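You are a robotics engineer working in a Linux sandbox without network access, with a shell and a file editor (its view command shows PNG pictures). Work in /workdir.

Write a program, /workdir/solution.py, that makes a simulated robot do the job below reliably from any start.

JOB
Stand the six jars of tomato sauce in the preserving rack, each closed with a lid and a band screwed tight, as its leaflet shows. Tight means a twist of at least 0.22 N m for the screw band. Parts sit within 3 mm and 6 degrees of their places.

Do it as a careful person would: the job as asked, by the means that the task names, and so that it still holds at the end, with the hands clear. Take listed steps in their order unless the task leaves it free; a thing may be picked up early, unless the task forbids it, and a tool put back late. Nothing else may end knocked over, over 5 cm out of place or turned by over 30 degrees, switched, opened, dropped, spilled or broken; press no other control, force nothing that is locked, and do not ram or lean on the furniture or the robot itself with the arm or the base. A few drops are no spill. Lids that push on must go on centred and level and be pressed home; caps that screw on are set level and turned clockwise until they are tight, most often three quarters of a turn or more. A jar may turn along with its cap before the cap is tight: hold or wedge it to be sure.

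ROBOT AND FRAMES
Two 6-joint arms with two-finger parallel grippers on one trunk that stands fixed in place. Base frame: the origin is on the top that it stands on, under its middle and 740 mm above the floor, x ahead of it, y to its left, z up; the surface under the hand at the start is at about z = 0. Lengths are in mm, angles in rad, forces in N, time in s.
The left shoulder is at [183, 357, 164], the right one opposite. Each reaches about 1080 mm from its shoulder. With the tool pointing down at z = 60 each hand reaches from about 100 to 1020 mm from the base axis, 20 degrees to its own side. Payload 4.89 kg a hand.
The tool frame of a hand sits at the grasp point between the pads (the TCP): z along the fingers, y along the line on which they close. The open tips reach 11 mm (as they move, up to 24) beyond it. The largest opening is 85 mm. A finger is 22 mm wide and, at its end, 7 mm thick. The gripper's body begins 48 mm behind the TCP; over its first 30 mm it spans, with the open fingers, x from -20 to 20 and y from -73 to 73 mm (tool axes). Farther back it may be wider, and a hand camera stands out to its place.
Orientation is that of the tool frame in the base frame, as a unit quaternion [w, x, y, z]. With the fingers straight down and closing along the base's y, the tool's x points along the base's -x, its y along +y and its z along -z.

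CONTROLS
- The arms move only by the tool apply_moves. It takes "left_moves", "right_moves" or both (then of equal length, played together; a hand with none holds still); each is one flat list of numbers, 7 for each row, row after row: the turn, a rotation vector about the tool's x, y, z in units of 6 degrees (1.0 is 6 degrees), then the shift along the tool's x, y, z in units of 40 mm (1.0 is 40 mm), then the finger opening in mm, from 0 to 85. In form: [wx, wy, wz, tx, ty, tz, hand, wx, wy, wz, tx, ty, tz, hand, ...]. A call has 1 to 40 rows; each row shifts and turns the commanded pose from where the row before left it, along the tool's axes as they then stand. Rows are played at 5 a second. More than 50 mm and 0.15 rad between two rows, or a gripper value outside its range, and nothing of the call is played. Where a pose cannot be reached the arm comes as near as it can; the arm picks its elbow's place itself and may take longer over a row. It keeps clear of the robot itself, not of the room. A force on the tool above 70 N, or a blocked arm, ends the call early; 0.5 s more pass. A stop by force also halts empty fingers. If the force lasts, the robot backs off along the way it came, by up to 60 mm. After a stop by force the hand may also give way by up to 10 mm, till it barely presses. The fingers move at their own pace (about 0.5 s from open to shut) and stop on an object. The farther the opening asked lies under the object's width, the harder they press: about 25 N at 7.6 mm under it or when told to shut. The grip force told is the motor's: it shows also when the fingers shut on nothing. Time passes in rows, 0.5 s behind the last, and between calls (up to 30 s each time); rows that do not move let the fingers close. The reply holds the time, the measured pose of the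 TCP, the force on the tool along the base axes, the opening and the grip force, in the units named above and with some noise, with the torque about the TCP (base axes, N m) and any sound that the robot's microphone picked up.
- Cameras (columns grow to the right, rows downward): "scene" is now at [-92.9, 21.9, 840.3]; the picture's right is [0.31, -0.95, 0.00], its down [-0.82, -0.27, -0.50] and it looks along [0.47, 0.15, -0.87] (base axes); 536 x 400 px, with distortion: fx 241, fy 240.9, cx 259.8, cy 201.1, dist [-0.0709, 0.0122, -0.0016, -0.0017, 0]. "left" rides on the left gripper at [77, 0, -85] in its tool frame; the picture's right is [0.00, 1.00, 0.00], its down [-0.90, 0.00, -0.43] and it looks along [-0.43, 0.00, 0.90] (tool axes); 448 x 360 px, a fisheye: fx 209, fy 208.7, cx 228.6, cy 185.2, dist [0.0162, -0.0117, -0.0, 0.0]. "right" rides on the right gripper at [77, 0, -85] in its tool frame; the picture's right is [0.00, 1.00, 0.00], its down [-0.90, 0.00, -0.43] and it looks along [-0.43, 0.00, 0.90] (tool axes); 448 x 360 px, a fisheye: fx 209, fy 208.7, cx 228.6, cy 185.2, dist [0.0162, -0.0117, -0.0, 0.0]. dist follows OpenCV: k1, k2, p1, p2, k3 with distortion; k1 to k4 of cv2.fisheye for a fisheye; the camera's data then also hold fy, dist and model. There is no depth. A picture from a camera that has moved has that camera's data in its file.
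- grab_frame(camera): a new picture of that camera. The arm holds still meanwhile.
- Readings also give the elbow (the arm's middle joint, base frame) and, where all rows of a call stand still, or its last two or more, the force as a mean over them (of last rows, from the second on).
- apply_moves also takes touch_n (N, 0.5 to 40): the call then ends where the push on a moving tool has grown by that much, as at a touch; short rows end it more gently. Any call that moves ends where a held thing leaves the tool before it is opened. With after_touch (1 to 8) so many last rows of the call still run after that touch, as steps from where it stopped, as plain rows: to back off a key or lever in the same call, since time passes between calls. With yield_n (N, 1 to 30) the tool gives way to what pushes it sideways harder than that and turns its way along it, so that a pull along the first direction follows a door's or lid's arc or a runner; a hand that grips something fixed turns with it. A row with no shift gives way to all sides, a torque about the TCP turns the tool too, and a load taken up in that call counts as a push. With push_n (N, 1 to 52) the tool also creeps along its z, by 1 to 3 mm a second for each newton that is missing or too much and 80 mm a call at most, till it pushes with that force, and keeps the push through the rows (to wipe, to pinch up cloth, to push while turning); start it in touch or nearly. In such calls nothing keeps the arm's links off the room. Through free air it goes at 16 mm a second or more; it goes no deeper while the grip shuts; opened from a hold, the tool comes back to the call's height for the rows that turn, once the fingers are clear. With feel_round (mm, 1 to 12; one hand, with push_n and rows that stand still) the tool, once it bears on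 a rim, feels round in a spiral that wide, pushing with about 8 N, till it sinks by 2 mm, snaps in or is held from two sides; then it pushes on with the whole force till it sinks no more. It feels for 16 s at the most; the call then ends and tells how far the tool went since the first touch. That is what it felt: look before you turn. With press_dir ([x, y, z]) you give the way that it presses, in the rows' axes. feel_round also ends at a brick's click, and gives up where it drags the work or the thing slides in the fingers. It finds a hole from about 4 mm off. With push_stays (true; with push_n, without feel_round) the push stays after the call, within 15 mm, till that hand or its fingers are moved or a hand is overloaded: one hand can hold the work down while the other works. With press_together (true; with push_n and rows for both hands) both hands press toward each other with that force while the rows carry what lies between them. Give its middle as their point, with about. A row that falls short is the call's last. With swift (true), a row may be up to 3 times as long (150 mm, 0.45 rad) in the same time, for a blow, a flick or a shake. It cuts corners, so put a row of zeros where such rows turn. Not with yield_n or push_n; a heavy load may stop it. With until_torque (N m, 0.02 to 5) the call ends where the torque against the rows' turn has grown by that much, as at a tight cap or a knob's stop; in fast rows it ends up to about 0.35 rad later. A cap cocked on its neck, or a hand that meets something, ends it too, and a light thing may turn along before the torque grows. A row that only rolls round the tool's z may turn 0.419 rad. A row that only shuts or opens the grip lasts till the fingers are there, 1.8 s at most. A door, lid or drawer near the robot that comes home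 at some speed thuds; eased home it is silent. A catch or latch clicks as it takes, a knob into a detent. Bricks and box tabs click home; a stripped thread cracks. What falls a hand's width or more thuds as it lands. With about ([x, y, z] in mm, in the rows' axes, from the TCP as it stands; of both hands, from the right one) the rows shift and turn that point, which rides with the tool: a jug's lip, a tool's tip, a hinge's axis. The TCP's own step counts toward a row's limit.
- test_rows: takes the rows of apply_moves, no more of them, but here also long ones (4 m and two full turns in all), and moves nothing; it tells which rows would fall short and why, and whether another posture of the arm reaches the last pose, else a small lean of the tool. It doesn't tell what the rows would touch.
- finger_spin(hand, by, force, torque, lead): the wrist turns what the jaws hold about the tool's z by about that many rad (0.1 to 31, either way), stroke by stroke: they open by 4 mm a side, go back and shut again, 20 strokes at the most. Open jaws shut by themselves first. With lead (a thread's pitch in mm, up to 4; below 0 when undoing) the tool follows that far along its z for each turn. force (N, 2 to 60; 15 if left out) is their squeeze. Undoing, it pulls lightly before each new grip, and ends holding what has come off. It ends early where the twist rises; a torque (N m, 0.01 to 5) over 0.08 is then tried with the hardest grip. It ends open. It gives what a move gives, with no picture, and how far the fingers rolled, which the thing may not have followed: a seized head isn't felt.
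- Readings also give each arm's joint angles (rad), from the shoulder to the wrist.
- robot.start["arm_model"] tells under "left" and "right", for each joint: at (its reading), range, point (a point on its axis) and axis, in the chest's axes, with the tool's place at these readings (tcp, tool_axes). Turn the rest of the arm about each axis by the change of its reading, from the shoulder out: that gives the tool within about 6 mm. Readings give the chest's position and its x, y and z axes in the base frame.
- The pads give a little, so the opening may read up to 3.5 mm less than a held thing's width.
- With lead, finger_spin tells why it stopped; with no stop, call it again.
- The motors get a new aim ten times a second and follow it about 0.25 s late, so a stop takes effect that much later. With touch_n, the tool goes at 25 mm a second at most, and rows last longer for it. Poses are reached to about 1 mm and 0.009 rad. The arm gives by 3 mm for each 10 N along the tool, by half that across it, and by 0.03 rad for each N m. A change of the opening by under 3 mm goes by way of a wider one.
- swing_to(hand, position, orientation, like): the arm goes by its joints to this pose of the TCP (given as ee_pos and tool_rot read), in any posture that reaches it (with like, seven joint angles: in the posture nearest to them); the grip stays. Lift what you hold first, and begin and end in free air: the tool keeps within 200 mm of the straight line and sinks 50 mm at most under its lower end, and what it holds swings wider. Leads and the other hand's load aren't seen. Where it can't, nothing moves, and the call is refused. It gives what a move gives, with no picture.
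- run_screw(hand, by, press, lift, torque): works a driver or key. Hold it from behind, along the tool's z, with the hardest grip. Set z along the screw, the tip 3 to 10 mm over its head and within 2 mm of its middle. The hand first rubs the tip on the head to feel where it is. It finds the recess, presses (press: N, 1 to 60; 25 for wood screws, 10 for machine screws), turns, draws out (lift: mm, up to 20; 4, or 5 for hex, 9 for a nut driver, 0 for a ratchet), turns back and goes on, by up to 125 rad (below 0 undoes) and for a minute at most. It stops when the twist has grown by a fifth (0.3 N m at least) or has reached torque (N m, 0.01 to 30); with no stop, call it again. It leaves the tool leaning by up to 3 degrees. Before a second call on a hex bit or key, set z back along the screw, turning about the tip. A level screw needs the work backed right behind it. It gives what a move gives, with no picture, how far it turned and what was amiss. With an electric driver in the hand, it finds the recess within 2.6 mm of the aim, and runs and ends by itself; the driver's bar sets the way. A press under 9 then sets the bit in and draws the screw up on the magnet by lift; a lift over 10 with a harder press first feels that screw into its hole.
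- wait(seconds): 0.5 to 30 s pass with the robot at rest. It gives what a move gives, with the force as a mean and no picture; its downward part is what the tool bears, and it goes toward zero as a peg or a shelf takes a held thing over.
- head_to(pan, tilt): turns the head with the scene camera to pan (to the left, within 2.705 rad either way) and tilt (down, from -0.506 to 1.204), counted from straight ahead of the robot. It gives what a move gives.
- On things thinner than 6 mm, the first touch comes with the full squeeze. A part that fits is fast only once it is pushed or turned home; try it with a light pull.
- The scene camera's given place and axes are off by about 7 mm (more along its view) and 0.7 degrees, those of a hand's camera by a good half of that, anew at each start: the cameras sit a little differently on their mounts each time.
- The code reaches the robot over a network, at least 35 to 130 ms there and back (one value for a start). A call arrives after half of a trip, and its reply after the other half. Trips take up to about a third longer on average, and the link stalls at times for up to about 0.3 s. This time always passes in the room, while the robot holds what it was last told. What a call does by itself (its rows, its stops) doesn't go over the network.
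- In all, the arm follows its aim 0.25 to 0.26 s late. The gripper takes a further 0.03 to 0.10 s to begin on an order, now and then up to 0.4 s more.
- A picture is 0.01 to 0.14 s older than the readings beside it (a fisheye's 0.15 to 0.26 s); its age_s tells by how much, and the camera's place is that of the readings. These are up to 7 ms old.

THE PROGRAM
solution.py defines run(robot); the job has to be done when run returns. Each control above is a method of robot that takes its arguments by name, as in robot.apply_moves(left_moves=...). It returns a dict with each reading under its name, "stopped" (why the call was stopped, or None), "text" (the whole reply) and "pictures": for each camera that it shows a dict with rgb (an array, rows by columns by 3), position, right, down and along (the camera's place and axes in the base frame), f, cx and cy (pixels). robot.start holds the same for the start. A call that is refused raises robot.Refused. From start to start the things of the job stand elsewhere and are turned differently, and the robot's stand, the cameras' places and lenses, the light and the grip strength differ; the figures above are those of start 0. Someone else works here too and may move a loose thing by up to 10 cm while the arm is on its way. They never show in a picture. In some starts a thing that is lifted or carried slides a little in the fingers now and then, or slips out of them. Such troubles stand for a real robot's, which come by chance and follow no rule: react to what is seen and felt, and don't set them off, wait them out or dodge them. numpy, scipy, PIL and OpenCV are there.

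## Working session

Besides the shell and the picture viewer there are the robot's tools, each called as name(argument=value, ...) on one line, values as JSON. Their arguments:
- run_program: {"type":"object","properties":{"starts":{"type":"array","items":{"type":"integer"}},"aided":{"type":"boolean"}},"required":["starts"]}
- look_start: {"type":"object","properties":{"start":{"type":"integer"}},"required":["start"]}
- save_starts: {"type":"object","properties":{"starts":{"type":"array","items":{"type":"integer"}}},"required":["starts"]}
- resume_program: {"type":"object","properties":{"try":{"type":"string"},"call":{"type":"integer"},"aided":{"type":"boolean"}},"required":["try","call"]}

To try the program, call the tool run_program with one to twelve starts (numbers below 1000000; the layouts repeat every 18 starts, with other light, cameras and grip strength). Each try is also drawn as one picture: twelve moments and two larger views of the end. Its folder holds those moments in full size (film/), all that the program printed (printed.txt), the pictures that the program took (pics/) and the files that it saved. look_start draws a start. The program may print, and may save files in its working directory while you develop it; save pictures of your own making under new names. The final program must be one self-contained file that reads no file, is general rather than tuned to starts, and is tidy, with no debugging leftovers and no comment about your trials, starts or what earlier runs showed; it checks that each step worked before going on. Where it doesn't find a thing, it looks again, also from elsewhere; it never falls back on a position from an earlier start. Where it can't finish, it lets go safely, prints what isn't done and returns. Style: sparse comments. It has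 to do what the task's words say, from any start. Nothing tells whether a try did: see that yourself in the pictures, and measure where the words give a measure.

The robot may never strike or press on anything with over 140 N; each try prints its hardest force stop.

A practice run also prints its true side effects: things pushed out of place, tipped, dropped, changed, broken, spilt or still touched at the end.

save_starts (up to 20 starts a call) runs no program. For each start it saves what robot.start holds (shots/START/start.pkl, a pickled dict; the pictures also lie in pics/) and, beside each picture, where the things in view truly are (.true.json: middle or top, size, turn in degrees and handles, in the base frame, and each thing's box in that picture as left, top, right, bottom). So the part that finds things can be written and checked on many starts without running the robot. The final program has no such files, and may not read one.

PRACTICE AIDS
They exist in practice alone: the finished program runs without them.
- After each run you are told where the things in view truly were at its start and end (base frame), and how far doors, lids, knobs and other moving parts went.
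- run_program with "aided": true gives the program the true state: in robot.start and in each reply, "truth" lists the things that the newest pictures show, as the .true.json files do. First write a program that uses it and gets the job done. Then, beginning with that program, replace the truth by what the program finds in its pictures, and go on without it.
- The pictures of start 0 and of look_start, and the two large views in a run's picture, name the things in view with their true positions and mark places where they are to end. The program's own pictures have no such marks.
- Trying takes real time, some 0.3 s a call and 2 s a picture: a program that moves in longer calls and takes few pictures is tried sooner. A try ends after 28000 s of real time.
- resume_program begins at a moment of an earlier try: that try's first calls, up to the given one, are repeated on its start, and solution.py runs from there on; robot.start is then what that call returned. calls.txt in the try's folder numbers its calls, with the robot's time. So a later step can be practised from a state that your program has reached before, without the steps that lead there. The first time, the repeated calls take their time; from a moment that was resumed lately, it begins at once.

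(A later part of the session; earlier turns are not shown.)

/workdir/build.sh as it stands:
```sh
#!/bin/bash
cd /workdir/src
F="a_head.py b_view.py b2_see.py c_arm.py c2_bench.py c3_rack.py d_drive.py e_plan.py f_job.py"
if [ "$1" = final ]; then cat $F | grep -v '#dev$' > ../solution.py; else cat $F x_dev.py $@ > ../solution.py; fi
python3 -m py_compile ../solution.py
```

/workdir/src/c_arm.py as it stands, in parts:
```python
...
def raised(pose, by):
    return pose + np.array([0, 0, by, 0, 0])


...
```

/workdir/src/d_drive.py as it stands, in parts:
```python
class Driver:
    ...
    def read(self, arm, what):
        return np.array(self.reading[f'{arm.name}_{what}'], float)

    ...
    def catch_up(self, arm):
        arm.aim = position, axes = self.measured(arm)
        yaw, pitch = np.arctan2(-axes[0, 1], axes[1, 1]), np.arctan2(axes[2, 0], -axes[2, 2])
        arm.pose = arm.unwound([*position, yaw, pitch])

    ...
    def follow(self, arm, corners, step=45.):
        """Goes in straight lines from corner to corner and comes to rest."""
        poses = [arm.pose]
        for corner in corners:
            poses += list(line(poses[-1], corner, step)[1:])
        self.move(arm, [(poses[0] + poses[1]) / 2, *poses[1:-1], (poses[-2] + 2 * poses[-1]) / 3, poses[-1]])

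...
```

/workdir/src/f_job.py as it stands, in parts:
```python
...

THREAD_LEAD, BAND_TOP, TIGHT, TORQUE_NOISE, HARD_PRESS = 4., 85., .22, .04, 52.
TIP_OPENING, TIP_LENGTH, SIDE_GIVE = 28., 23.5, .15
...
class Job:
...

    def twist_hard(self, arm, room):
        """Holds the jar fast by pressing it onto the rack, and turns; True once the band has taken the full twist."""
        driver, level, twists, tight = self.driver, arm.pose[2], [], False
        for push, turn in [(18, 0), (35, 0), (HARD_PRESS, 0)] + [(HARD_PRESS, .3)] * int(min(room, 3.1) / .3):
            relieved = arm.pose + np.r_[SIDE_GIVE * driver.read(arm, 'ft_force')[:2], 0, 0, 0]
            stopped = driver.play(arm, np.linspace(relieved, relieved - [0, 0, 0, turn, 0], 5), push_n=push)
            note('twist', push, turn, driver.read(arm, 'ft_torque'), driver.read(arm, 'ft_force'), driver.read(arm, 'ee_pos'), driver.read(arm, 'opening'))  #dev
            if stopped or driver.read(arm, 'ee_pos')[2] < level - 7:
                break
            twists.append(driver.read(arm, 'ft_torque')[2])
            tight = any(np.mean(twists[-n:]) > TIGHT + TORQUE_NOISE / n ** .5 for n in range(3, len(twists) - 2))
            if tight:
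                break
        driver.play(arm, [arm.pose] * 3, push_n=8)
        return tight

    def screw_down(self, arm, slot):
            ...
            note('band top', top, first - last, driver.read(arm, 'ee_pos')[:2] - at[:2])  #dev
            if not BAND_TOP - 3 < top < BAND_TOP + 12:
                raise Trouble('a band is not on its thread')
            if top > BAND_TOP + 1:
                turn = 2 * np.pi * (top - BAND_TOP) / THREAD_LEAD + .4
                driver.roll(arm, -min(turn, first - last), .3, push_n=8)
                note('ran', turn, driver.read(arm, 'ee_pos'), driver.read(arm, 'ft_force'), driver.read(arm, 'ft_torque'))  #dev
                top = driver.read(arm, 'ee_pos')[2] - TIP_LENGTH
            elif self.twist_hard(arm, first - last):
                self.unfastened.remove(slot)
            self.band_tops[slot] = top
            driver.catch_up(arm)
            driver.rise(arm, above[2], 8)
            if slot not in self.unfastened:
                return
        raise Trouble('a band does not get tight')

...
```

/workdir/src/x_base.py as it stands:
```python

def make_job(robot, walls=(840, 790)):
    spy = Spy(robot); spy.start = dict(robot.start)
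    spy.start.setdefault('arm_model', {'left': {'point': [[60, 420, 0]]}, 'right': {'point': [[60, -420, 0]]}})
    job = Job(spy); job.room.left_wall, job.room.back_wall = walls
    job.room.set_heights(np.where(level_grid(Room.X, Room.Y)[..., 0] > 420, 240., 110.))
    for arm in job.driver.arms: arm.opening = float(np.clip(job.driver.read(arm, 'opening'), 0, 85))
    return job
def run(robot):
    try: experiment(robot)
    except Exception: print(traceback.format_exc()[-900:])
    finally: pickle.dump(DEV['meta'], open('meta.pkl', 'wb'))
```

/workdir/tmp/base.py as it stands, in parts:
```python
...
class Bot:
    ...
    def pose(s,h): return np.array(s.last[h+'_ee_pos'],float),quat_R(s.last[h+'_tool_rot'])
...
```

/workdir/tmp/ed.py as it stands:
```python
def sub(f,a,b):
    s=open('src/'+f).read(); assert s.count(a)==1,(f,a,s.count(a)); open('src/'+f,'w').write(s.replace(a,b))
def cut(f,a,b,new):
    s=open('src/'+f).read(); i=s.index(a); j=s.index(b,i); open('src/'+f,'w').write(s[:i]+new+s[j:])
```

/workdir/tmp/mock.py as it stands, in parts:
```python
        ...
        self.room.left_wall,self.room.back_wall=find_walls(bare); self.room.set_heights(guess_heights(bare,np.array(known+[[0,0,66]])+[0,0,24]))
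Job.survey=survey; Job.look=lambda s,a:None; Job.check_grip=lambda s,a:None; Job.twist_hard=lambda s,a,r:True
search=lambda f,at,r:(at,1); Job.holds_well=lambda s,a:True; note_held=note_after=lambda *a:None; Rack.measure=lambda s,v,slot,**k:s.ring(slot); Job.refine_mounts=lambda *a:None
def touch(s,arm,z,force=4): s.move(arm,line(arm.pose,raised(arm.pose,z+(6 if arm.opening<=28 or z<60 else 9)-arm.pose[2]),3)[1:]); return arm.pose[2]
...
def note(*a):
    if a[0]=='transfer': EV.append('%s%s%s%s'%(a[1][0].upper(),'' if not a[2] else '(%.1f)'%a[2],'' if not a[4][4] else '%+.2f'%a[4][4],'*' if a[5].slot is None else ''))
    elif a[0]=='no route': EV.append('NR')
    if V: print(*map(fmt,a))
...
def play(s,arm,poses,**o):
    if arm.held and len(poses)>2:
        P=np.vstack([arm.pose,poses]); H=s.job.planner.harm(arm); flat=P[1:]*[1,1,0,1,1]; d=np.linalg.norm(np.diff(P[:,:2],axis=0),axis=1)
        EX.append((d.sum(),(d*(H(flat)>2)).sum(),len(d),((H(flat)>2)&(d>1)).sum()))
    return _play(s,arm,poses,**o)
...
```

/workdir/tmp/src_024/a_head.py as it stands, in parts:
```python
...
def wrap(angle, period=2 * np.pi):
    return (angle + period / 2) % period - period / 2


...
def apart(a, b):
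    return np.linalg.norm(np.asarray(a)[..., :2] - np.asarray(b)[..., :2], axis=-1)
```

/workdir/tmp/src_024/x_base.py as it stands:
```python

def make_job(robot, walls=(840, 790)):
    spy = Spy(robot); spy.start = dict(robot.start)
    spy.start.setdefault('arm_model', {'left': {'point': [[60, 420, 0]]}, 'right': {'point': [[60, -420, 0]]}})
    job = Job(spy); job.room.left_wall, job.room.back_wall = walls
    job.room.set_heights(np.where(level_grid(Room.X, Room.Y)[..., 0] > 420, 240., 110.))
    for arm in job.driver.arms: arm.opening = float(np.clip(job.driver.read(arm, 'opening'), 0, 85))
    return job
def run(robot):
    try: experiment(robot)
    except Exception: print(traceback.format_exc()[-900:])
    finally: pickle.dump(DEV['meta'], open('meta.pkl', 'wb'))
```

```bash
cd /workdir && grep -E ' (band top|twist) ' runs/027_start67/log.txt | grep -A1 'band top' | grep -B1 'twist 18' | cut -c1-120; grep ' survey ' runs/027_start67/log.txt | cut -c1-80; grep ' transfer ' runs/027_start67/log.txt | tail -7 | cut -c1-60
```

```text
590 c485 p60 band top 85.8 5.8 [0.16 0.28]
591 c486 p60 twist 18 0 [-0.08 0.05 0.02] [-1.30 -2.00 16.90] [425.50 213.10 109.00] 28.9
--
666 c540 p65 band top 85.3 5.8 [1.45 0.72]
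668 c541 p65 twist 18 0 [-0.28 -0.18 0.00] [-0.10 -5.10 17.20] [309.60 221.90 108.30] 29.2
--
744 c596 p70 band top 85.3 5.8 [-0.73 0.78]
746 c597 p70 twist 18 0 [-0.04 0.14 -0.02] [-0.90 -0.20 16.80] [363.60 182.50 108.60] 28.8
--
828 c657 p75 band top 85.9 5.8 [0.54 0.51]
829 c658 p75 twist 18 0 [0.03 0.09 0.02] [-1.80 -0.10 18.90] [372.60 319.40 109.10] 28.4
--
862 c682 p76 band top 85.1 5.8 [-0.56 1.41]
864 c683 p76 twist 18 0 [-0.02 0.18 0.00] [-3.50 -0.80 19.10] [372.90 317.90 108.30] 27.9
--
935 c736 p81 band top 85.6 5.8 [0.07 0.45]
937 c737 p81 twist 18 0 [-0.03 0.14 0.01] [-4.90 0.60 16.90] [430.60 279.50 108.80] 28.9
--
1012 c794 p86 band top 85.7 5.8 [1.17 0.09]
1014 c795 p86 twist 18 0 [-0.04 0.12 0.00] [-1.70 0.40 19.20] [312.00 287.10 108.90] 28.4
42 c34 p7 survey 8 840.0 790.0 [366.16 248.89 0.00] 26 (6 6 6) [0.00 -0.00 -0.00
319 c268 p37 survey 8 840.0 790.0 [364.91 248.51 0.00] 26.5 (0 6 6) [0.00 -0.00 
494 c411 p52 transfer right 0 10.1 [103.89 -65.36 30.50 1.57
530 c441 p55 transfer right 0 4.47 [340.98 69.97 34.00 0.79 
606 c496 p60 transfer right 0 5.36 [251.39 -96.82 34.00 0.79
681 c549 p65 transfer right 0 5.7 [366.79 -117.09 34.00 0.52
759 c605 p70 transfer left 0 6.84 [535.74 563.11 34.00 1.31 
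875 c691 p76 transfer left 0 5.8 [482.18 643.93 34.00 0.79 0
951 c747 p81 transfer left 0 5.88 [387.36 649.18 34.00 1.05 
```

```bash
cd /workdir && cat > src/x_exp.py <<'E'
def experiment(robot):
    job = make_job(robot); L, R = job.driver.arms; d = job.driver; L.opening = 28.
    here = L.pose.copy()
    def show(tag):
        tq = [d.read(L, 'ft_torque')[2]]; r = job.robot.grab_frame(camera='left'); T = r['truth']
        near = lambda n: min([t for t in T if n in t['name']], key=lambda t: apart(t['centre'], here))
        b, j = near('band'), near('sauce')
        note(tag, 'tq %.2f' % tq[0], 'fz %.0f' % d.read(L, 'ft_force')[2], 'hand %.0f' % np.degrees(L.pose[3]), 'band', b['yaw'], 'jar', j['yaw'], 'rel', wrap(b['yaw'] - j['yaw'], 360), 'off %.0f' % apart(b['centre'], here))
    def step(push, turn):
        relieved = L.pose + np.r_[SIDE_GIVE * d.read(L, 'ft_force')[:2], 0, 0, 0]
        s = d.play(L, np.linspace(relieved, relieved - [0, 0, 0, turn, 0], 5), push_n=push); show('%d/%.2f%s' % (push, turn, ' STOP' if s else ''))
    for p in (18, 35, 52): step(p, 0)
    for _ in range(10): step(52, .3)
    d.play(L, [L.pose] * 3, push_n=8); d.catch_up(L); d.follow(L, [raised(L.pose, 10)], 8); show('free')
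    job.robot.wait(seconds=20); show('later')
    d.touch(L, 100)
    for p in (18, 35, 52): step(p, 0)
    for _ in range(8): step(52, .05)
    for _ in range(14): step(52, -.06)
E
./build.sh x_base.py x_exp.py
```

```text
(no output)
```

resume_program(try="027_start67", call=657, aided=true)

```text
start 67: the program ran to its end; ended at 917 s after 83 calls; force stops 0; side effects: cn band2 is still touched; picture: runs/028_start67/film.png
truly, at the start (base frame, mm): preserving rack middle [367.0, 249.0, 52.0], turned -94.0 degrees; sauce jar middle [194.0, 344.0, 35.0], turned -98.0 degrees; jar lid middle [190.0, -24.0, 8.0], turned -15.0 degrees; sauce jar middle [312.0, 426.0, 35.0], turned -53.0 degrees; jar lid middle [232.0, 73.0, 8.0], turned -78.0 degrees; sauce jar middle [312.0, 554.0, 35.0], turned -73.0 degrees; jar lid middle [449.0, 87.0, 8.0], turned -90.0 degrees; sauce jar middle [476.0, 413.0, 35.0], turned -177.0 degrees; jar lid middle [576.0, -35.0, 8.0], turned 133.0 degrees; sauce jar middle [158.0, 486.0, 35.0], turned -24.0 degrees; jar lid middle [104.0, -65.0, 8.0], turned 178.0 degrees; sauce jar middle [443.0, 523.0, 35.0], turned -62.0 degrees; jar lid middle [466.0, 17.0, 8.0], turned 105.0 degrees; screw band middle [482.0, 644.0, 11.0], turned 7.0 degrees; screw band middle [387.0, 649.0, 11.0], turned 3.0 degrees; screw band middle [536.0, 563.0, 11.0], turned 158.0 degrees
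truly, at the end (base frame, mm): preserving rack middle [367.0, 250.0, 52.0], turned -94.0 degrees; sauce jar middle [307.0, 222.0, 39.0], turned 103.0 degrees; jar lid middle [364.0, 184.0, 76.0], turned 115.0 degrees; sauce jar middle [310.0, 287.0, 39.0], turned 76.0 degrees; jar lid middle [307.0, 222.0, 76.0], turned 3.0 degrees; sauce jar middle [371.0, 319.0, 39.0], turned -178.0 degrees; jar lid middle [422.0, 211.0, 75.0], turned -173.0 degrees; sauce jar middle [427.0, 279.0, 39.0], turned -150.0 degrees; jar lid middle [427.0, 278.0, 75.0], turned 127.0 degrees; sauce jar middle [422.0, 211.0, 39.0], turned -153.0 degrees; jar lid middle [309.0, 286.0, 76.0], turned -126.0 degrees; sauce jar middle [363.0, 184.0, 39.0], turned 129.0 degrees; jar lid middle [372.0, 319.0, 75.0], turned 31.0 degrees; screw band middle [482.0, 644.0, 11.0], turned 7.0 degrees; screw band middle [387.0, 649.0, 11.0], turned 3.0 degrees; screw band middle [371.0, 319.0, 74.0], turned -85.0 degrees
```

```bash
cd /workdir && cut -d' ' -f4- runs/028_start67/log.txt | grep -v '^touch' | cut -c1-90; cat runs/028_start67/printed.txt
```

```text
18/0.00 tq 0.00 fz 20 hand 173 band 62 jar -84 rel 146.0 off 0
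35/0.00 tq -0.01 fz 36 hand 173 band 62 jar -85 rel 147.0 off 0
52/0.00 tq -0.03 fz 52 hand 173 band 62 jar -85 rel 147.0 off 0
52/0.30 tq 0.06 fz 51 hand 156 band 45 jar -85 rel 130.0 off 0
52/0.30 tq 0.08 fz 50 hand 138 band 28 jar -85 rel 113.0 off 0
52/0.30 tq 0.01 fz 52 hand 121 band 11 jar -85 rel 96 off 1
52/0.30 tq 0.24 fz 52 hand 104 band -6 jar -92 rel 86 off 1
52/0.30 tq 0.28 fz 54 hand 87 band -22 jar -108.0 rel 86 off 2
52/0.30 tq 0.24 fz 59 hand 70 band -39 jar -124.0 rel 85 off 1
52/0.30 tq 0.18 fz 51 hand 52 band -56 jar -141.0 rel 85 off 2
52/0.30 tq 0.20 fz 56 hand 35 band -73 jar -157.0 rel 84 off 2
52/0.30 tq 0.18 fz 43 hand 18 band -89 jar -173.0 rel 84 off 2
52/0.30 tq 0.22 fz 46 hand 1 band -106.0 jar 170.0 rel 84 off 2
STOPPED stopped in row 2 (left hand): the held thing left the tool; the commanded pose is 
free tq 0.00 fz 0 hand 1 band -106.0 jar 170.0 rel 84 off 3
later tq 0.00 fz 0 hand 1 band -106.0 jar 170.0 rel 84 off 3
18/0.00 tq 0.03 fz 17 hand 1 band -106.0 jar 170.0 rel 84 off 3
35/0.00 tq 0.02 fz 35 hand 1 band -106.0 jar 170.0 rel 84 off 2
52/0.00 tq 0.00 fz 51 hand 1 band -106.0 jar 170.0 rel 84 off 2
52/0.05 tq 0.21 fz 52 hand -2 band -108.0 jar 168.0 rel 84 off 2
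52/0.05 tq 0.27 fz 53 hand -5 band -111.0 jar 165.0 rel 84 off 2
52/0.05 tq 0.23 fz 51 hand -8 band -114.0 jar 162.0 rel 84 off 2
52/0.05 tq 0.28 fz 53 hand -11 band -117.0 jar 160.0 rel 83 off 2
52/0.05 tq 0.27 fz 52 hand -14 band -120.0 jar 157.0 rel 83 off 2
52/0.05 tq 0.23 fz 52 hand -17 band -122.0 jar 154.0 rel 84 off 2
52/0.05 tq 0.24 fz 51 hand -19 band -125.0 jar 152.0 rel 83 off 2
52/0.05 tq 0.23 fz 49 hand -22 band -128.0 jar 149.0 rel 83 off 2
52/-0.06 tq -0.26 fz 51 hand -19 band -125.0 jar 151.0 rel 84 off 2
52/-0.06 tq -0.25 fz 51 hand -15 band -122.0 jar 155.0 rel 83 off 1
52/-0.06 tq -0.09 fz 54 hand -12 band -119.0 jar 158.0 rel 83 off 1
52/-0.06 tq -0.25 fz 54 hand -8 band -115.0 jar 161.0 rel 84 off 1
52/-0.06 tq -0.20 fz 56 hand -5 band -112.0 jar 164.0 rel 84 off 1
52/-0.06 tq -0.24 fz 57 hand -2 band -109.0 jar 166.0 rel 85 off 1
52/-0.06 tq -0.28 fz 61 hand 2 band -106.0 jar 169.0 rel 85 off 1
52/-0.06 tq -0.20 fz 52 hand 5 band -103.0 jar 172.0 rel 85 off 0
52/-0.06 tq -0.13 fz 44 hand 9 band -100.0 jar 175.0 rel 85 off 0
52/-0.06 tq -0.17 fz 44 hand 12 band -97 jar 177.0 rel 86 off 0
52/-0.06 tq -0.11 fz 48 hand 16 band -94 jar -180.0 rel 86 off 0
52/-0.06 tq -0.17 fz 52 hand 19 band -91 jar -179.0 rel 88 off 1
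52/-0.06 tq -0.10 fz 59 hand 22 band -88 jar -178.0 rel 90 off 1
52/-0.06 tq -0.08 fz 58 hand 26 band -85 jar -178.0 rel 93 off 1
```

```bash
cd /workdir && cat > src/x_exp.py <<'E'
def experiment(robot):
    job = make_job(robot); L, R = job.driver.arms; d = job.driver; L.opening = 28.
    here = L.pose.copy(); inward = np.array([367, 250.]) - here[:2]; inward /= np.hypot(*inward)
    def show(tag):
        tq = [d.read(L, 'ft_torque')[2]]; r = job.robot.grab_frame(camera='left'); T = r['truth']
        near = lambda n: min([t for t in T if n in t['name']] + [dict(centre=[9999, 0], yaw=0)], key=lambda t: apart(t['centre'], here))
        b, j, k = near('band'), near('sauce'), near('rack')
        note(tag, 'tq %.2f' % tq[0], d.read(L, 'ft_force').round(), 'tcp', (d.read(L, 'ee_pos') - here[:3]).round(1), 'rel', wrap(b['yaw'] - j['yaw'], 360), 'band', b['centre'][:2], 'tilt', j.get('tilt'), 'rack', k['centre'][:2], k['yaw'])
    def step(push, turn, side=0):
        relieved = L.pose + np.r_[SIDE_GIVE * (d.read(L, 'ft_force')[:2] + side * inward), 0, 0, 0]
        s = d.play(L, np.linspace(relieved, relieved - [0, 0, 0, turn, 0], 5), push_n=push); show('%d/%d%s' % (push, side, ' STOP' if s else ''))
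        return s
    for p in (18, 35, 52): step(p, 0)
    for _ in range(5): step(52, .3)
    for side in (8, 13, 18):
        for _ in range(5):
            if step(52, .25, side): return
E
./build.sh x_base.py x_exp.py
```

```text
(no output)
```

resume_program(try="027_start67", call=657, aided=true)

```text
start 67: the program ran to its end; ended at 857 s after 34 calls; force stops 0; side effects: cn band2 is still touched; cn lid5 is still touched; picture: runs/029_start67/film.png
truly, at the start (base frame, mm): preserving rack middle [367.0, 249.0, 52.0], turned -94.0 degrees; sauce jar middle [194.0, 344.0, 35.0], turned -98.0 degrees; jar lid middle [190.0, -24.0, 8.0], turned -15.0 degrees; sauce jar middle [312.0, 426.0, 35.0], turned -53.0 degrees; jar lid middle [232.0, 73.0, 8.0], turned -78.0 degrees; sauce jar middle [312.0, 554.0, 35.0], turned -73.0 degrees; jar lid middle [449.0, 87.0, 8.0], turned -90.0 degrees; sauce jar middle [476.0, 413.0, 35.0], turned -177.0 degrees; jar lid middle [576.0, -35.0, 8.0], turned 133.0 degrees; sauce jar middle [158.0, 486.0, 35.0], turned -24.0 degrees; jar lid middle [104.0, -65.0, 8.0], turned 178.0 degrees; sauce jar middle [443.0, 523.0, 35.0], turned -62.0 degrees; jar lid middle [466.0, 17.0, 8.0], turned 105.0 degrees; screw band middle [482.0, 644.0, 11.0], turned 7.0 degrees; screw band middle [387.0, 649.0, 11.0], turned 3.0 degrees; screw band middle [536.0, 563.0, 11.0], turned 158.0 degrees
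truly, at the end (base frame, mm): preserving rack middle [367.0, 250.0, 52.0], turned -94.0 degrees; sauce jar middle [307.0, 221.0, 39.0], turned 104.0 degrees; jar lid middle [364.0, 183.0, 75.0], turned 115.0 degrees; sauce jar middle [310.0, 288.0, 39.0], turned 77.0 degrees; jar lid middle [307.0, 222.0, 75.0], turned 4.0 degrees; sauce jar middle [373.0, 317.0, 39.0], turned 165.0 degrees; jar lid middle [422.0, 211.0, 75.0], turned -174.0 degrees; sauce jar middle [427.0, 278.0, 39.0], turned -150.0 degrees; jar lid middle [427.0, 278.0, 76.0], turned 129.0 degrees; sauce jar middle [422.0, 210.0, 39.0], turned -154.0 degrees; jar lid middle [309.0, 287.0, 76.0], turned -126.0 degrees; sauce jar middle [363.0, 183.0, 39.0], turned 129.0 degrees; jar lid middle [373.0, 317.0, 75.0], turned 13.0 degrees; screw band middle [482.0, 644.0, 11.0], turned 7.0 degrees; screw band middle [387.0, 649.0, 11.0], turned 3.0 degrees; screw band middle [373.0, 317.0, 74.0], turned -111.0 degrees
```

```bash
cd /workdir && cut -d' ' -f4- runs/029_start67/log.txt | grep -v '^touch' | sed 's/\.00//g' | cut -c1-130; cat runs/029_start67/printed.txt
```

```text
18/0 tq 0.01 [1 -2 17] tcp [0.20 0.40 -0.40] rel 146.0 band (372.0 319.0) tilt 0 rack (367.0 250.0) -94
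35/0 tq 0 [-6 1 34] tcp [0.60 0.10 -0.60] rel 146.0 band (373.0 319.0) tilt 0 rack (367.0 250.0) -94
52/0 tq -0.04 [-5 -0 52] tcp [1 0.40 -0.90] rel 147.0 band (373.0 319.0) tilt 0 rack (367.0 250.0) -94
52/0 tq 0.06 [-3 -2 51] tcp [0.90 0 -1.10] rel 130.0 band (373.0 319.0) tilt 0 rack (367.0 250.0) -94
52/0 tq -0.01 [-2 -2 52] tcp [0.50 -0.60 -1.30] rel 113.0 band (373.0 319.0) tilt 0 rack (367.0 250.0) -94
52/0 tq 0.03 [-3 -4 52] tcp [0.20 -0.70 -1.50] rel 96 band (373.0 319.0) tilt 0 rack (367.0 250.0) -94
52/0 tq 0.22 [-3 -2 51] tcp [-0.80 -0.80 -1.90] rel 85 band (373.0 319.0) tilt 0 rack (367.0 250.0) -94
52/0 tq 0.21 [-2 -0 51] tcp [-0.30 -0.80 -1.70] rel 85 band (374.0 319.0) tilt 0 rack (367.0 250.0) -94
52/8 tq 0.34 [-6 -1 61] tcp [-0.40 -2 -1.80] rel 85 band (374.0 317.0) tilt 0 rack (367.0 250.0) -94
52/8 tq 0.24 [-2 4 55] tcp [-1.40 -2.30 -1.60] rel 85 band (373.0 317.0) tilt 0 rack (367.0 250.0) -94
52/8 tq 0.25 [4 4 48] tcp [-1 -2.70 -1.70] rel 84 band (373.0 317.0) tilt 0 rack (367.0 250.0) -94
52/8 tq 0.30 [4 2 46] tcp [-1 -3.80 -1.70] rel 84 band (372.0 316.0) tilt 0 rack (367.0 250.0) -94
52/8 tq 0.26 [0 2 55] tcp [-0.80 -4.30 -1.90] rel 84 band (373.0 317.0) tilt 0 rack (367.0 250.0) -94
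52/13 tq 0.32 [-7 4 60] tcp [-2.30 -5.70 -2.20] rel 84 band (373.0 316.0) tilt 0 rack (367.0 250.0) -94
52/13 tq 0.11 [-3 8 44] tcp [-4.10 -6.50 -2.80] rel 83 band (373.0 316.0) tilt 0 rack (367.0 250.0) -94
52/13 tq 0.07 [-8 14 53] tcp [-5 -5.90 -3.50] rel 84 band (373.0 316.0) tilt 0 rack (367.0 250.0) -94
STOPPED stopped in row 5 (left hand): the held thing left the tool; the commanded pose is now the measured one
52/13 STOP tq 0.04 [-1 -1 9] tcp [-4.80 -6 -3.90] rel 84 band (373.0 317.0) tilt 0 rack (367.0 250.0) -94
```

```bash
cd /workdir && cat > tmp/e6.py <<'E'
import sys; sys.path.insert(0,'tmp')
from ed import *
sub('f_job.py','THREAD_LEAD, BAND_TOP, TIGHT, TORQUE_NOISE, HARD_PRESS = 4., 85., .22, .04, 52.','THREAD_LEAD, BAND_TOP, TIGHT, TWIST_MARGIN, HARD_PRESS = 4., 85., .22, .24, 52.')
sub('f_job.py','''    def twist_hard(self, arm, room):
        """Holds the jar fast by pressing it onto the rack, and turns; True once the band has taken the full twist."""
''','''    def twist_hard(self, arm, room, margin):
        """Holds the jar by pressing it onto the rack, and turns; True once the band has taken the full twist.

        The readings are noisy: the fewer there are, the farther their mean has to lie above what is asked."""
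''')
sub('f_job.py','int(min(room, 3.1) / .3)','int(min(room, 3.7) / .3)')
sub('f_job.py','TIGHT + TORQUE_NOISE / n ** .5','TIGHT + margin / n')
sub('f_job.py','''        for _ in range(10):
            driver.follow(arm, [np.r_[above[:3]''','''        for stroke in range(10):
            driver.follow(arm, [np.r_[above[:3]''')
sub('f_job.py','self.twist_hard(arm, first - last):','self.twist_hard(arm, first - last, TWIST_MARGIN / max(stroke, 1) ** .7):')
E
python3 tmp/e6.py; ./build.sh; sed -i 's/Job.twist_hard=lambda s,a,r:True/Job.twist_hard=lambda *a:True/' tmp/mock.py; timeout 300 python3 tmp/mock.py 3 | cut -c1-200
```

```text
All six jars stand in the rack, closed and tight.
3 565s cpu 21 [6719. 1283.  765.   74.] R R L L+0.25 L+0.65 L-0.90* L L L L R R+0.25 R+0.25 R R R R L(-0.9) L+0.25* L
```

run_program(starts=[57,58,60,63,66,68,69,70,71,72], aided=true)

```text
start 57: the program ran to its end; ended at 1037 s after 801 calls; force stops 0; side effects: none; picture: runs/030_start57/film.png
truly, at the start (base frame, mm): preserving rack middle [305.0, -11.0, 52.0], turned -100.0 degrees; sauce jar middle [144.0, 168.0, 35.0], turned 156.0 degrees; jar lid middle [76.0, -97.0, 8.0], turned 150.0 degrees; sauce jar middle [68.0, 298.0, 35.0], turned 46.0 degrees; jar lid middle [278.0, -182.0, 8.0], turned -116.0 degrees; sauce jar middle [435.0, 444.0, 35.0], turned -115.0 degrees; jar lid middle [368.0, -167.0, 8.0], turned -84.0 degrees; sauce jar middle [155.0, 285.0, 35.0], turned -17.0 degrees; jar lid middle [78.0, -204.0, 8.0], turned 165.0 degrees; sauce jar middle [414.0, 179.0, 35.0], turned 8.0 degrees; jar lid middle [271.0, -364.0, 8.0], turned -54.0 degrees; sauce jar middle [444.0, 265.0, 35.0], turned -174.0 degrees; jar lid middle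 [358.0, -241.0, 8.0], turned -105.0 degrees; screw band middle [270.0, 419.0, 11.0], turned -149.0 degrees; screw band middle [309.0, 222.0, 11.0], turned -176.0 degrees; screw band middle [533.0, 281.0, 11.0], turned 132.0 degrees
truly, at the end (base frame, mm): preserving rack middle [306.0, -10.0, 52.0], turned -101.0 degrees; sauce jar middle [254.0, 35.0, 39.0], turned -53.0 degrees; jar lid middle [241.0, -30.0, 75.0], turned 72.0 degrees; sauce jar middle [241.0, -31.0, 39.0], turned 72.0 degrees; jar lid middle [293.0, -77.0, 75.0], turned 79.0 degrees; sauce jar middle [293.0, -78.0, 39.0], turned 19.0 degrees; jar lid middle [357.0, -56.0, 75.0], turned -174.0 degrees; sauce jar middle [357.0, -56.0, 39.0], turned -173.0 degrees; jar lid middle [318.0, 57.0, 75.0], turned 44.0 degrees; sauce jar middle [317.0, 57.0, 39.0], turned -81.0 degrees; jar lid middle [254.0, 35.0, 75.0], turned -8.0 degrees; sauce jar middle [370.0, 14.0, 39.0], turned 31.0 degrees; jar lid middle [370.0, 13.0, 75.0], turned -127.0 degrees; screw band middle [254.0, 35.0, 74.0], turned 107.0 degrees; screw band middle [317.0, 57.0, 74.0], turned -65.0 degrees; screw band middle [293.0, -78.0, 74.0], turned 34.0 degrees
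All six jars stand in the rack, closed and tight.

start 58: the program ran to its end; ended at 1093 s after 814 calls; force stops 1, the hardest at 70 N; side effects: none; picture: runs/030_start58/film.png
truly, at the start (base frame, mm): preserving rack middle [272.0, 79.0, 52.0], turned -95.0 degrees; sauce jar middle [216.0, 250.0, 35.0], turned -67.0 degrees; jar lid middle [469.0, -209.0, 8.0], turned -90.0 degrees; sauce jar middle [346.0, 256.0, 35.0], turned -59.0 degrees; jar lid middle [233.0, -76.0, 8.0], turned -55.0 degrees; sauce jar middle [428.0, 223.0, 35.0], turned 3.0 degrees; jar lid middle [308.0, -74.0, 8.0], turned 108.0 degrees; sauce jar middle [310.0, 386.0, 35.0], turned -173.0 degrees; jar lid middle [127.0, -200.0, 8.0], turned 149.0 degrees; sauce jar middle [504.0, 383.0, 35.0], turned 103.0 degrees; jar lid middle [296.0, -270.0, 8.0], turned 111.0 degrees; sauce jar middle [422.0, 338.0, 35.0], turned -77.0 degrees; jar lid middle [420.0, -91.0, 8.0], turned 154.0 degrees; screw band middle [213.0, 434.0, 11.0], turned 104.0 degrees; screw band middle [106.0, 278.0, 11.0], turned 102.0 degrees; screw band middle [340.0, 510.0, 11.0], turned -39.0 degrees
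truly, at the end (base frame, mm): preserving rack middle [274.0, 80.0, 52.0], turned -95.0 degrees; sauce jar middle [217.0, 118.0, 39.0], turned 72.0 degrees; jar lid middle [335.0, 107.0, 75.0], turned -113.0 degrees; sauce jar middle [280.0, 146.0, 39.0], turned -155.0 degrees; jar lid middle [213.0, 52.0, 75.0], turned 135.0 degrees; sauce jar middle [334.0, 107.0, 39.0], turned -110.0 degrees; jar lid middle [267.0, 10.0, 75.0], turned -77.0 degrees; sauce jar middle [213.0, 53.0, 39.0], turned -27.0 degrees; jar lid middle [281.0, 146.0, 75.0], turned 37.0 degrees; sauce jar middle [267.0, 11.0, 39.0], turned -98.0 degrees; jar lid middle [217.0, 119.0, 75.0], turned 50.0 degrees; sauce jar middle [328.0, 39.0, 39.0], turned 77.0 degrees; jar lid middle [329.0, 39.0, 75.0], turned 53.0 degrees; screw band middle [280.0, 146.0, 74.0], turned -135.0 degrees; screw band middle [267.0, 11.0, 74.0], turned -46.0 degrees; screw band middle [217.0, 118.0, 74.0], turned -36.0 degrees
All six jars stand in the rack, closed and tight.

start 60: the program ran to its end; ended at 1100 s after 827 calls; force stops 0; side effects: none; picture: runs/030_start60/film.png
truly, at the start (base frame, mm): preserving rack middle [383.0, -65.0, 52.0], turned -94.0 degrees; sauce jar middle [345.0, 209.0, 35.0], turned 89.0 degrees; jar lid middle [91.0, -135.0, 8.0], turned -121.0 degrees; sauce jar middle [259.0, 87.0, 35.0], turned -5.0 degrees; jar lid middle [527.0, -386.0, 8.0], turned -69.0 degrees; sauce jar middle [136.0, 238.0, 35.0], turned 139.0 degrees; jar lid middle [400.0, -217.0, 8.0], turned -102.0 degrees; sauce jar middle [141.0, 138.0, 35.0], turned -83.0 degrees; jar lid middle [147.0, -240.0, 8.0], turned -30.0 degrees; sauce jar middle [438.0, 276.0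, 35.0], turned 93.0 degrees; jar lid middle [454.0, -293.0, 8.0], turned -21.0 degrees; sauce jar middle [443.0, 120.0, 35.0], turned 68.0 degrees; jar lid middle [352.0, -368.0, 8.0], turned -133.0 degrees; screw band middle [247.0, 385.0, 11.0], turned -88.0 degrees; screw band middle [227.0, 208.0, 11.0], turned 7.0 degrees; screw band middle [586.0, 299.0, 11.0], turned -124.0 degrees
truly, at the end (base frame, mm): preserving rack middle [385.0, -65.0, 52.0], turned -94.0 degrees; sauce jar middle [446.0, -34.0, 39.0], turned -152.0 degrees; jar lid middle [329.0, -26.0, 75.0], turned -132.0 degrees; sauce jar middle [330.0, -26.0, 39.0], turned 15.0 degrees; jar lid middle [446.0, -34.0, 75.0], turned 120.0 degrees; sauce jar middle [325.0, -94.0, 39.0], turned -86.0 degrees; jar lid middle [381.0, -132.0, 75.0], turned -176.0 degrees; sauce jar middle [442.0, -104.0, 39.0], turned -52.0 degrees; jar lid middle [389.0, 3.0, 75.0], turned -135.0 degrees; sauce jar middle [381.0, -132.0, 39.0], turned -116.0 degrees; jar lid middle [442.0, -104.0, 75.0], turned -143.0 degrees; sauce jar middle [388.0, 3.0, 39.0], turned -6.0 degrees; jar lid middle [325.0, -95.0, 75.0], turned 26.0 degrees; screw band middle [446.0, -34.0, 74.0], turned -23.0 degrees; screw band middle [388.0, 3.0, 74.0], turned 134.0 degrees; screw band middle [381.0, -132.0, 74.0], turned -8.0 degrees
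a jar is no longer where it was; looking again
All six jars stand in the rack, closed and tight.

start 63: the program ran to its end; ended at 1015 s after 815 calls; force stops 0; side effects: none; picture: runs/030_start63/film.png
truly, at the start (base frame, mm): preserving rack middle [335.0, 36.0, 52.0], turned -95.0 degrees; sauce jar middle [371.0, 474.0, 35.0], turned 111.0 degrees; jar lid middle [315.0, -155.0, 8.0], turned 87.0 degrees; sauce jar middle [312.0, 236.0, 35.0], turned -1.0 degrees; jar lid middle [169.0, 4.0, 8.0], turned 174.0 degrees; sauce jar middle [454.0, 190.0, 35.0], turned -88.0 degrees; jar lid middle [147.0, -69.0, 8.0], turned 73.0 degrees; sauce jar middle [129.0, 262.0, 35.0], turned -81.0 degrees; jar lid middle [269.0, -296.0, 8.0], turned 152.0 degrees; sauce jar middle [590.0, 370.0, 35.0], turned -59.0 degrees; jar lid middle [207.0, -175.0, 8.0], turned 65.0 degrees; sauce jar middle [426.0, 285.0, 35.0], turned -142.0 degrees; jar lid middle [393.0, -189.0, 8.0], turned 93.0 degrees; screw band middle [232.0, 454.0, 11.0], turned 84.0 degrees; screw band middle [214.0, 357.0, 11.0], turned -31.0 degrees; screw band middle [335.0, 389.0, 11.0], turned -92.0 degrees
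truly, at the end (base frame, mm): preserving rack middle [337.0, 35.0, 52.0], turned -95.0 degrees; sauce jar middle [330.0, -32.0, 39.0], turned -76.0 degrees; jar lid middle [392.0, -3.0, 75.0], turned -41.0 degrees; sauce jar middle [342.0, 104.0, 39.0], turned -82.0 degrees; jar lid middle [275.0, 8.0, 75.0], turned 22.0 degrees; sauce jar middle [399.0, 63.0, 39.0], turned -133.0 degrees; jar lid middle [280.0, 75.0, 75.0], turned 104.0 degrees; sauce jar middle [275.0, 7.0, 39.0], turned 68.0 degrees; jar lid middle [342.0, 103.0, 75.0], turned -158.0 degrees; sauce jar middle [392.0, -3.0, 39.0], turned -96.0 degrees; jar lid middle [330.0, -32.0, 75.0], turned -63.0 degrees; sauce jar middle [280.0, 75.0, 39.0], turned -169.0 degrees; jar lid middle [399.0, 63.0, 75.0], turned 139.0 degrees; screw band middle [330.0, -32.0, 74.0], turned -86.0 degrees; screw band middle [280.0, 75.0, 74.0], turned -113.0 degrees; screw band middle [342.0, 104.0, 74.0], turned 146.0 degrees
All six jars stand in the rack, closed and tight.

start 66: the program ran to its end; ended at 1084 s after 850 calls; force stops 0; side effects: none; picture: runs/030_start66/film.png
truly, at the start (base frame, mm): preserving rack middle [311.0, 36.0, 52.0], turned -99.0 degrees; sauce jar middle [218.0, 204.0, 35.0], turned -65.0 degrees; jar lid middle [234.0, -331.0, 8.0], turned 46.0 degrees; sauce jar middle [85.0, 271.0, 35.0], turned 145.0 degrees; jar lid middle [147.0, -130.0, 8.0], turned 154.0 degrees; sauce jar middle [415.0, 401.0, 35.0], turned 134.0 degrees; jar lid middle [299.0, -117.0, 8.0], turned -92.0 degrees; sauce jar middle [299.0, 498.0, 35.0], turned 177.0 degrees; jar lid middle [567.0, -244.0, 8.0], turned 129.0 degrees; sauce jar middle [324.0, 217.0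, 35.0], turned 157.0 degrees; jar lid middle [274.0, -257.0, 8.0], turned -80.0 degrees; sauce jar middle [399.0, 298.0, 35.0], turned 81.0 degrees; jar lid middle [529.0, -172.0, 8.0], turned 84.0 degrees; screw band middle [257.0, 337.0, 11.0], turned 12.0 degrees; screw band middle [97.0, 218.0, 11.0], turned -65.0 degrees; screw band middle [435.0, 492.0, 11.0], turned -37.0 degrees
truly, at the end (base frame, mm): preserving rack middle [312.0, 33.0, 52.0], turned -101.0 degrees; sauce jar middle [260.0, 77.0, 39.0], turned -109.0 degrees; jar lid middle [325.0, 100.0, 75.0], turned 131.0 degrees; sauce jar middle [246.0, 12.0, 39.0], turned -43.0 degrees; jar lid middle [260.0, 76.0, 75.0], turned -55.0 degrees; sauce jar middle [298.0, -32.0, 39.0], turned -26.0 degrees; jar lid middle [299.0, -33.0, 75.0], turned -133.0 degrees; sauce jar middle [364.0, -11.0, 39.0], turned -117.0 degrees; jar lid middle [378.0, 57.0, 75.0], turned 102.0 degrees; sauce jar middle [325.0, 101.0, 39.0], turned -134.0 degrees; jar lid middle [247.0, 12.0, 75.0], turned 63.0 degrees; sauce jar middle [378.0, 56.0, 39.0], turned -81.0 degrees; jar lid middle [364.0, -11.0, 75.0], turned -84.0 degrees; screw band middle [378.0, 56.0, 74.0], turned -126.0 degrees; screw band middle [260.0, 77.0, 74.0], turned 93.0 degrees; screw band middle [325.0, 101.0, 74.0], turned -51.0 degrees
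the jar has slipped in the fingers; looking again
All six jars stand in the rack, closed and tight.

start 68: the program ran to its end; ended at 1014 s after 763 calls; force stops 0; side effects: none; picture: runs/030_start68/film.png
truly, at the start (base frame, mm): preserving rack middle [284.0, 142.0, 52.0], turned -94.0 degrees; sauce jar middle [237.0, 472.0, 35.0], turned -10.0 degrees; jar lid middle [234.0, -109.0, 8.0], turned 178.0 degrees; sauce jar middle [474.0, 383.0, 35.0], turned -36.0 degrees; jar lid middle [84.0, 149.0, 8.0], turned 76.0 degrees; sauce jar middle [72.0, 247.0, 35.0], turned 5.0 degrees; jar lid middle [393.0, -25.0, 8.0], turned -176.0 degrees; sauce jar middle [207.0, 305.0, 35.0], turned 121.0 degrees; jar lid middle [286.0, -21.0, 8.0], turned -89.0 degrees; sauce jar middle [358.0, 313.0, 35.0], turned 94.0 degrees; jar lid middle [373.0, -105.0, 8.0], turned 166.0 degrees; sauce jar middle [373.0, 391.0, 35.0], turned -85.0 degrees; jar lid middle [91.0, -126.0, 8.0], turned 10.0 degrees; screw band middle [347.0, 525.0, 11.0], turned 14.0 degrees; screw band middle [175.0, 580.0, 11.0], turned -121.0 degrees; screw band middle [530.0, 508.0, 11.0], turned 51.0 degrees
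truly, at the end (base frame, mm): preserving rack middle [285.0, 142.0, 52.0], turned -94.0 degrees; sauce jar middle [280.0, 74.0, 39.0], turned -143.0 degrees; jar lid middle [228.0, 181.0, 75.0], turned -142.0 degrees; sauce jar middle [339.0, 103.0, 39.0], turned 178.0 degrees; jar lid middle [225.0, 113.0, 75.0], turned -76.0 degrees; sauce jar middle [225.0, 113.0, 39.0], turned -57.0 degrees; jar lid middle [339.0, 104.0, 75.0], turned 144.0 degrees; sauce jar middle [228.0, 181.0, 39.0], turned -79.0 degrees; jar lid middle [280.0, 73.0, 75.0], turned 167.0 degrees; sauce jar middle [291.0, 209.0, 39.0], turned 8.0 degrees; jar lid middle [348.0, 172.0, 75.0], turned 104.0 degrees; sauce jar middle [348.0, 172.0, 39.0], turned 94.0 degrees; jar lid middle [291.0, 208.0, 75.0], turned -2.0 degrees; screw band middle [291.0, 209.0, 74.0], turned 144.0 degrees; screw band middle [280.0, 74.0, 74.0], turned -22.0 degrees; screw band middle [225.0, 113.0, 74.0], turned 177.0 degrees
All six jars stand in the rack, closed and tight.

start 69: the program ran to its end; ended at 1061 s after 792 calls; force stops 0; side effects: none; picture: runs/030_start69/film.png
truly, at the start (base frame, mm): preserving rack middle [377.0, 50.0, 52.0], turned -98.0 degrees; sauce jar middle [322.0, 409.0, 35.0], turned -162.0 degrees; jar lid middle [391.0, -118.0, 8.0], turned 124.0 degrees; sauce jar middle [352.0, 318.0, 35.0], turned -66.0 degrees; jar lid middle [481.0, -169.0, 8.0], turned 169.0 degrees; sauce jar middle [447.0, 230.0, 35.0], turned -126.0 degrees; jar lid middle [254.0, -199.0, 8.0], turned -19.0 degrees; sauce jar middle [197.0, 188.0, 35.0], turned -17.0 degrees; jar lid middle [137.0, 73.0, 8.0], turned -138.0 degrees; sauce jar middle [312.0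, 232.0, 35.0], turned -96.0 degrees; jar lid middle [371.0, -214.0, 8.0], turned -61.0 degrees; sauce jar middle [145.0, 304.0, 35.0], turned -50.0 degrees; jar lid middle [260.0, -313.0, 8.0], turned 70.0 degrees; screw band middle [201.0, 436.0, 11.0], turned -103.0 degrees; screw band middle [404.0, 406.0, 11.0], turned -5.0 degrees; screw band middle [581.0, 417.0, 11.0], turned 89.0 degrees
truly, at the end (base frame, mm): preserving rack middle [380.0, 49.0, 52.0], turned -98.0 degrees; sauce jar middle [316.0, 25.0, 39.0], turned -18.0 degrees; jar lid middle [371.0, -19.0, 75.0], turned -52.0 degrees; sauce jar middle [442.0, 76.0, 39.0], turned 160.0 degrees; jar lid middle [433.0, 8.0, 75.0], turned 39.0 degrees; sauce jar middle [388.0, 117.0, 39.0], turned 142.0 degrees; jar lid middle [325.0, 92.0, 75.0], turned 54.0 degrees; sauce jar middle [371.0, -18.0, 39.0], turned 168.0 degrees; jar lid middle [315.0, 24.0, 75.0], turned 79.0 degrees; sauce jar middle [325.0, 92.0, 39.0], turned -52.0 degrees; jar lid middle [442.0, 75.0, 75.0], turned -44.0 degrees; sauce jar middle [432.0, 7.0, 39.0], turned -163.0 degrees; jar lid middle [388.0, 118.0, 75.0], turned -82.0 degrees; screw band middle [316.0, 25.0, 74.0], turned -169.0 degrees; screw band middle [388.0, 117.0, 74.0], turned 48.0 degrees; screw band middle [325.0, 92.0, 74.0], turned -66.0 degrees
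All six jars stand in the rack, closed and tight.

start 70: the program ran to its end; ended at 1058 s after 829 calls; force stops 0; side effects: none; picture: runs/030_start70/film.png
truly, at the start (base frame, mm): preserving rack middle [359.0, -48.0, 52.0], turned -100.0 degrees; sauce jar middle [273.0, 137.0, 35.0], turned 116.0 degrees; jar lid middle [161.0, -323.0, 8.0], turned 44.0 degrees; sauce jar middle [393.0, 121.0, 35.0], turned -79.0 degrees; jar lid middle [385.0, -304.0, 8.0], turned -114.0 degrees; sauce jar middle [478.0, 124.0, 35.0], turned 83.0 degrees; jar lid middle [365.0, -225.0, 8.0], turned -174.0 degrees; sauce jar middle [296.0, 353.0, 35.0], turned 120.0 degrees; jar lid middle [288.0, -277.0, 8.0], turned -76.0 degrees; sauce jar middle [386.0, 224.0, 35.0], turned -90.0 degrees; jar lid middle [535.0, -396.0, 8.0], turned -22.0 degrees; sauce jar middle [160.0, 76.0, 35.0], turned 105.0 degrees; jar lid middle [444.0, -227.0, 8.0], turned -107.0 degrees; screw band middle [388.0, 403.0, 11.0], turned 46.0 degrees; screw band middle [114.0, 247.0, 11.0], turned -44.0 degrees; screw band middle [452.0, 306.0, 11.0], turned -33.0 degrees
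truly, at the end (base frame, mm): preserving rack middle [360.0, -46.0, 52.0], turned -100.0 degrees; sauce jar middle [346.0, -113.0, 39.0], turned -123.0 degrees; jar lid middle [309.0, -3.0, 75.0], turned 88.0 degrees; sauce jar middle [373.0, 21.0, 39.0], turned -32.0 degrees; jar lid middle [296.0, -70.0, 75.0], turned -154.0 degrees; sauce jar middle [423.0, -24.0, 39.0], turned -76.0 degrees; jar lid middle [347.0, -113.0, 75.0], turned 11.0 degrees; sauce jar middle [412.0, -90.0, 39.0], turned -14.0 degrees; jar lid middle [412.0, -90.0, 75.0], turned -149.0 degrees; sauce jar middle [309.0, -3.0, 39.0], turned -47.0 degrees; jar lid middle [373.0, 21.0, 75.0], turned 68.0 degrees; sauce jar middle [295.0, -71.0, 39.0], turned -101.0 degrees; jar lid middle [422.0, -24.0, 75.0], turned -145.0 degrees; screw band middle [309.0, -3.0, 74.0], turned -175.0 degrees; screw band middle [347.0, -113.0, 74.0], turned 3.0 degrees; screw band middle [373.0, 21.0, 74.0], turned 173.0 degrees
All six jars stand in the rack, closed and tight.

start 71: the program ran to its end; ended at 1062 s after 848 calls; force stops 0; side effects: none; picture: runs/030_start71/film.png
truly, at the start (base frame, mm): preserving rack middle [297.0, 92.0, 52.0], turned -95.0 degrees; sauce jar middle [242.0, 448.0, 35.0], turned -49.0 degrees; jar lid middle [147.0, -1.0, 8.0], turned -78.0 degrees; sauce jar middle [358.0, 453.0, 35.0], turned -54.0 degrees; jar lid middle [208.0, -88.0, 8.0], turned 80.0 degrees; sauce jar middle [396.0, 258.0, 35.0], turned -107.0 degrees; jar lid middle [275.0, -81.0, 8.0], turned -71.0 degrees; sauce jar middle [145.0, 258.0, 35.0], turned 118.0 degrees; jar lid middle [346.0, -137.0, 8.0], turned 71.0 degrees; sauce jar middle [296.0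, 271.0, 35.0], turned -106.0 degrees; jar lid middle [504.0, -141.0, 8.0], turned -104.0 degrees; sauce jar middle [388.0, 346.0, 35.0], turned -67.0 degrees; jar lid middle [98.0, -148.0, 8.0], turned 134.0 degrees; screw band middle [231.0, 566.0, 11.0], turned 10.0 degrees; screw band middle [225.0, 351.0, 11.0], turned -102.0 degrees; screw band middle [468.0, 458.0, 11.0], turned 8.0 degrees
truly, at the end (base frame, mm): preserving rack middle [299.0, 92.0, 52.0], turned -95.0 degrees; sauce jar middle [291.0, 25.0, 39.0], turned -10.0 degrees; jar lid middle [241.0, 132.0, 75.0], turned -174.0 degrees; sauce jar middle [237.0, 64.0, 39.0], turned -64.0 degrees; jar lid middle [236.0, 64.0, 75.0], turned 85.0 degrees; sauce jar middle [354.0, 52.0, 39.0], turned 103.0 degrees; jar lid middle [291.0, 25.0, 75.0], turned 57.0 degrees; sauce jar middle [359.0, 121.0, 39.0], turned 160.0 degrees; jar lid middle [354.0, 51.0, 75.0], turned 13.0 degrees; sauce jar middle [303.0, 160.0, 39.0], turned -161.0 degrees; jar lid middle [360.0, 120.0, 75.0], turned -177.0 degrees; sauce jar middle [242.0, 131.0, 39.0], turned -58.0 degrees; jar lid middle [303.0, 160.0, 75.0], turned 78.0 degrees; screw band middle [291.0, 25.0, 74.0], turned -6.0 degrees; screw band middle [359.0, 121.0, 74.0], turned 131.0 degrees; screw band middle [303.0, 160.0, 74.0], turned 152.0 degrees
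the fingers have missed a lid; looking again
All six jars stand in the rack, closed and tight.

start 72: the program ran to its end; ended at 1036 s after 811 calls; force stops 1, the hardest at 70 N; side effects: none; picture: runs/030_start72/film.png
truly, at the start (base frame, mm): preserving rack middle [381.0, 253.0, 52.0], turned -84.0 degrees; sauce jar middle [426.0, 538.0, 35.0], turned -74.0 degrees; jar lid middle [413.0, 0.0, 8.0], turned -2.0 degrees; sauce jar middle [213.0, 394.0, 35.0], turned 19.0 degrees; jar lid middle [194.0, 232.0, 8.0], turned -125.0 degrees; sauce jar middle [570.0, 617.0, 35.0], turned -170.0 degrees; jar lid middle [369.0, 100.0, 8.0], turned -85.0 degrees; sauce jar middle [318.0, 581.0, 35.0], turned 2.0 degrees; jar lid middle [257.0, -100.0, 8.0], turned 98.0 degrees; sauce jar middle [107.0, 550.0, 35.0], turned 172.0 degrees; jar lid middle [522.0, -55.0, 8.0], turned 15.0 degrees; sauce jar middle [619.0, 513.0, 35.0], turned 8.0 degrees; jar lid middle [393.0, -161.0, 8.0], turned -91.0 degrees; screw band middle [357.0, 709.0, 11.0], turned 159.0 degrees; screw band middle [446.0, 696.0, 11.0], turned 32.0 degrees; screw band middle [466.0, 447.0, 11.0], turned 110.0 degrees
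truly, at the end (base frame, mm): preserving rack middle [383.0, 253.0, 52.0], turned -84.0 degrees; sauce jar middle [437.0, 294.0, 39.0], turned 149.0 degrees; jar lid middle [443.0, 225.0, 75.0], turned 139.0 degrees; sauce jar middle [319.0, 281.0, 39.0], turned 120.0 degrees; jar lid middle [437.0, 294.0, 75.0], turned -171.0 degrees; sauce jar middle [388.0, 185.0, 39.0], turned -25.0 degrees; jar lid middle [388.0, 186.0, 75.0], turned 162.0 degrees; sauce jar middle [375.0, 319.0, 39.0], turned 108.0 degrees; jar lid middle [327.0, 214.0, 75.0], turned 180.0 degrees; sauce jar middle [327.0, 214.0, 39.0], turned 149.0 degrees; jar lid middle [374.0, 319.0, 75.0], turned 154.0 degrees; sauce jar middle [444.0, 226.0, 39.0], turned 13.0 degrees; jar lid middle [319.0, 281.0, 75.0], turned 38.0 degrees; screw band middle [319.0, 281.0, 74.0], turned -95.0 degrees; screw band middle [437.0, 294.0, 74.0], turned 57.0 degrees; screw band middle [375.0, 319.0, 74.0], turned 54.0 degrees
All six jars stand in the rack, closed and tight.
```

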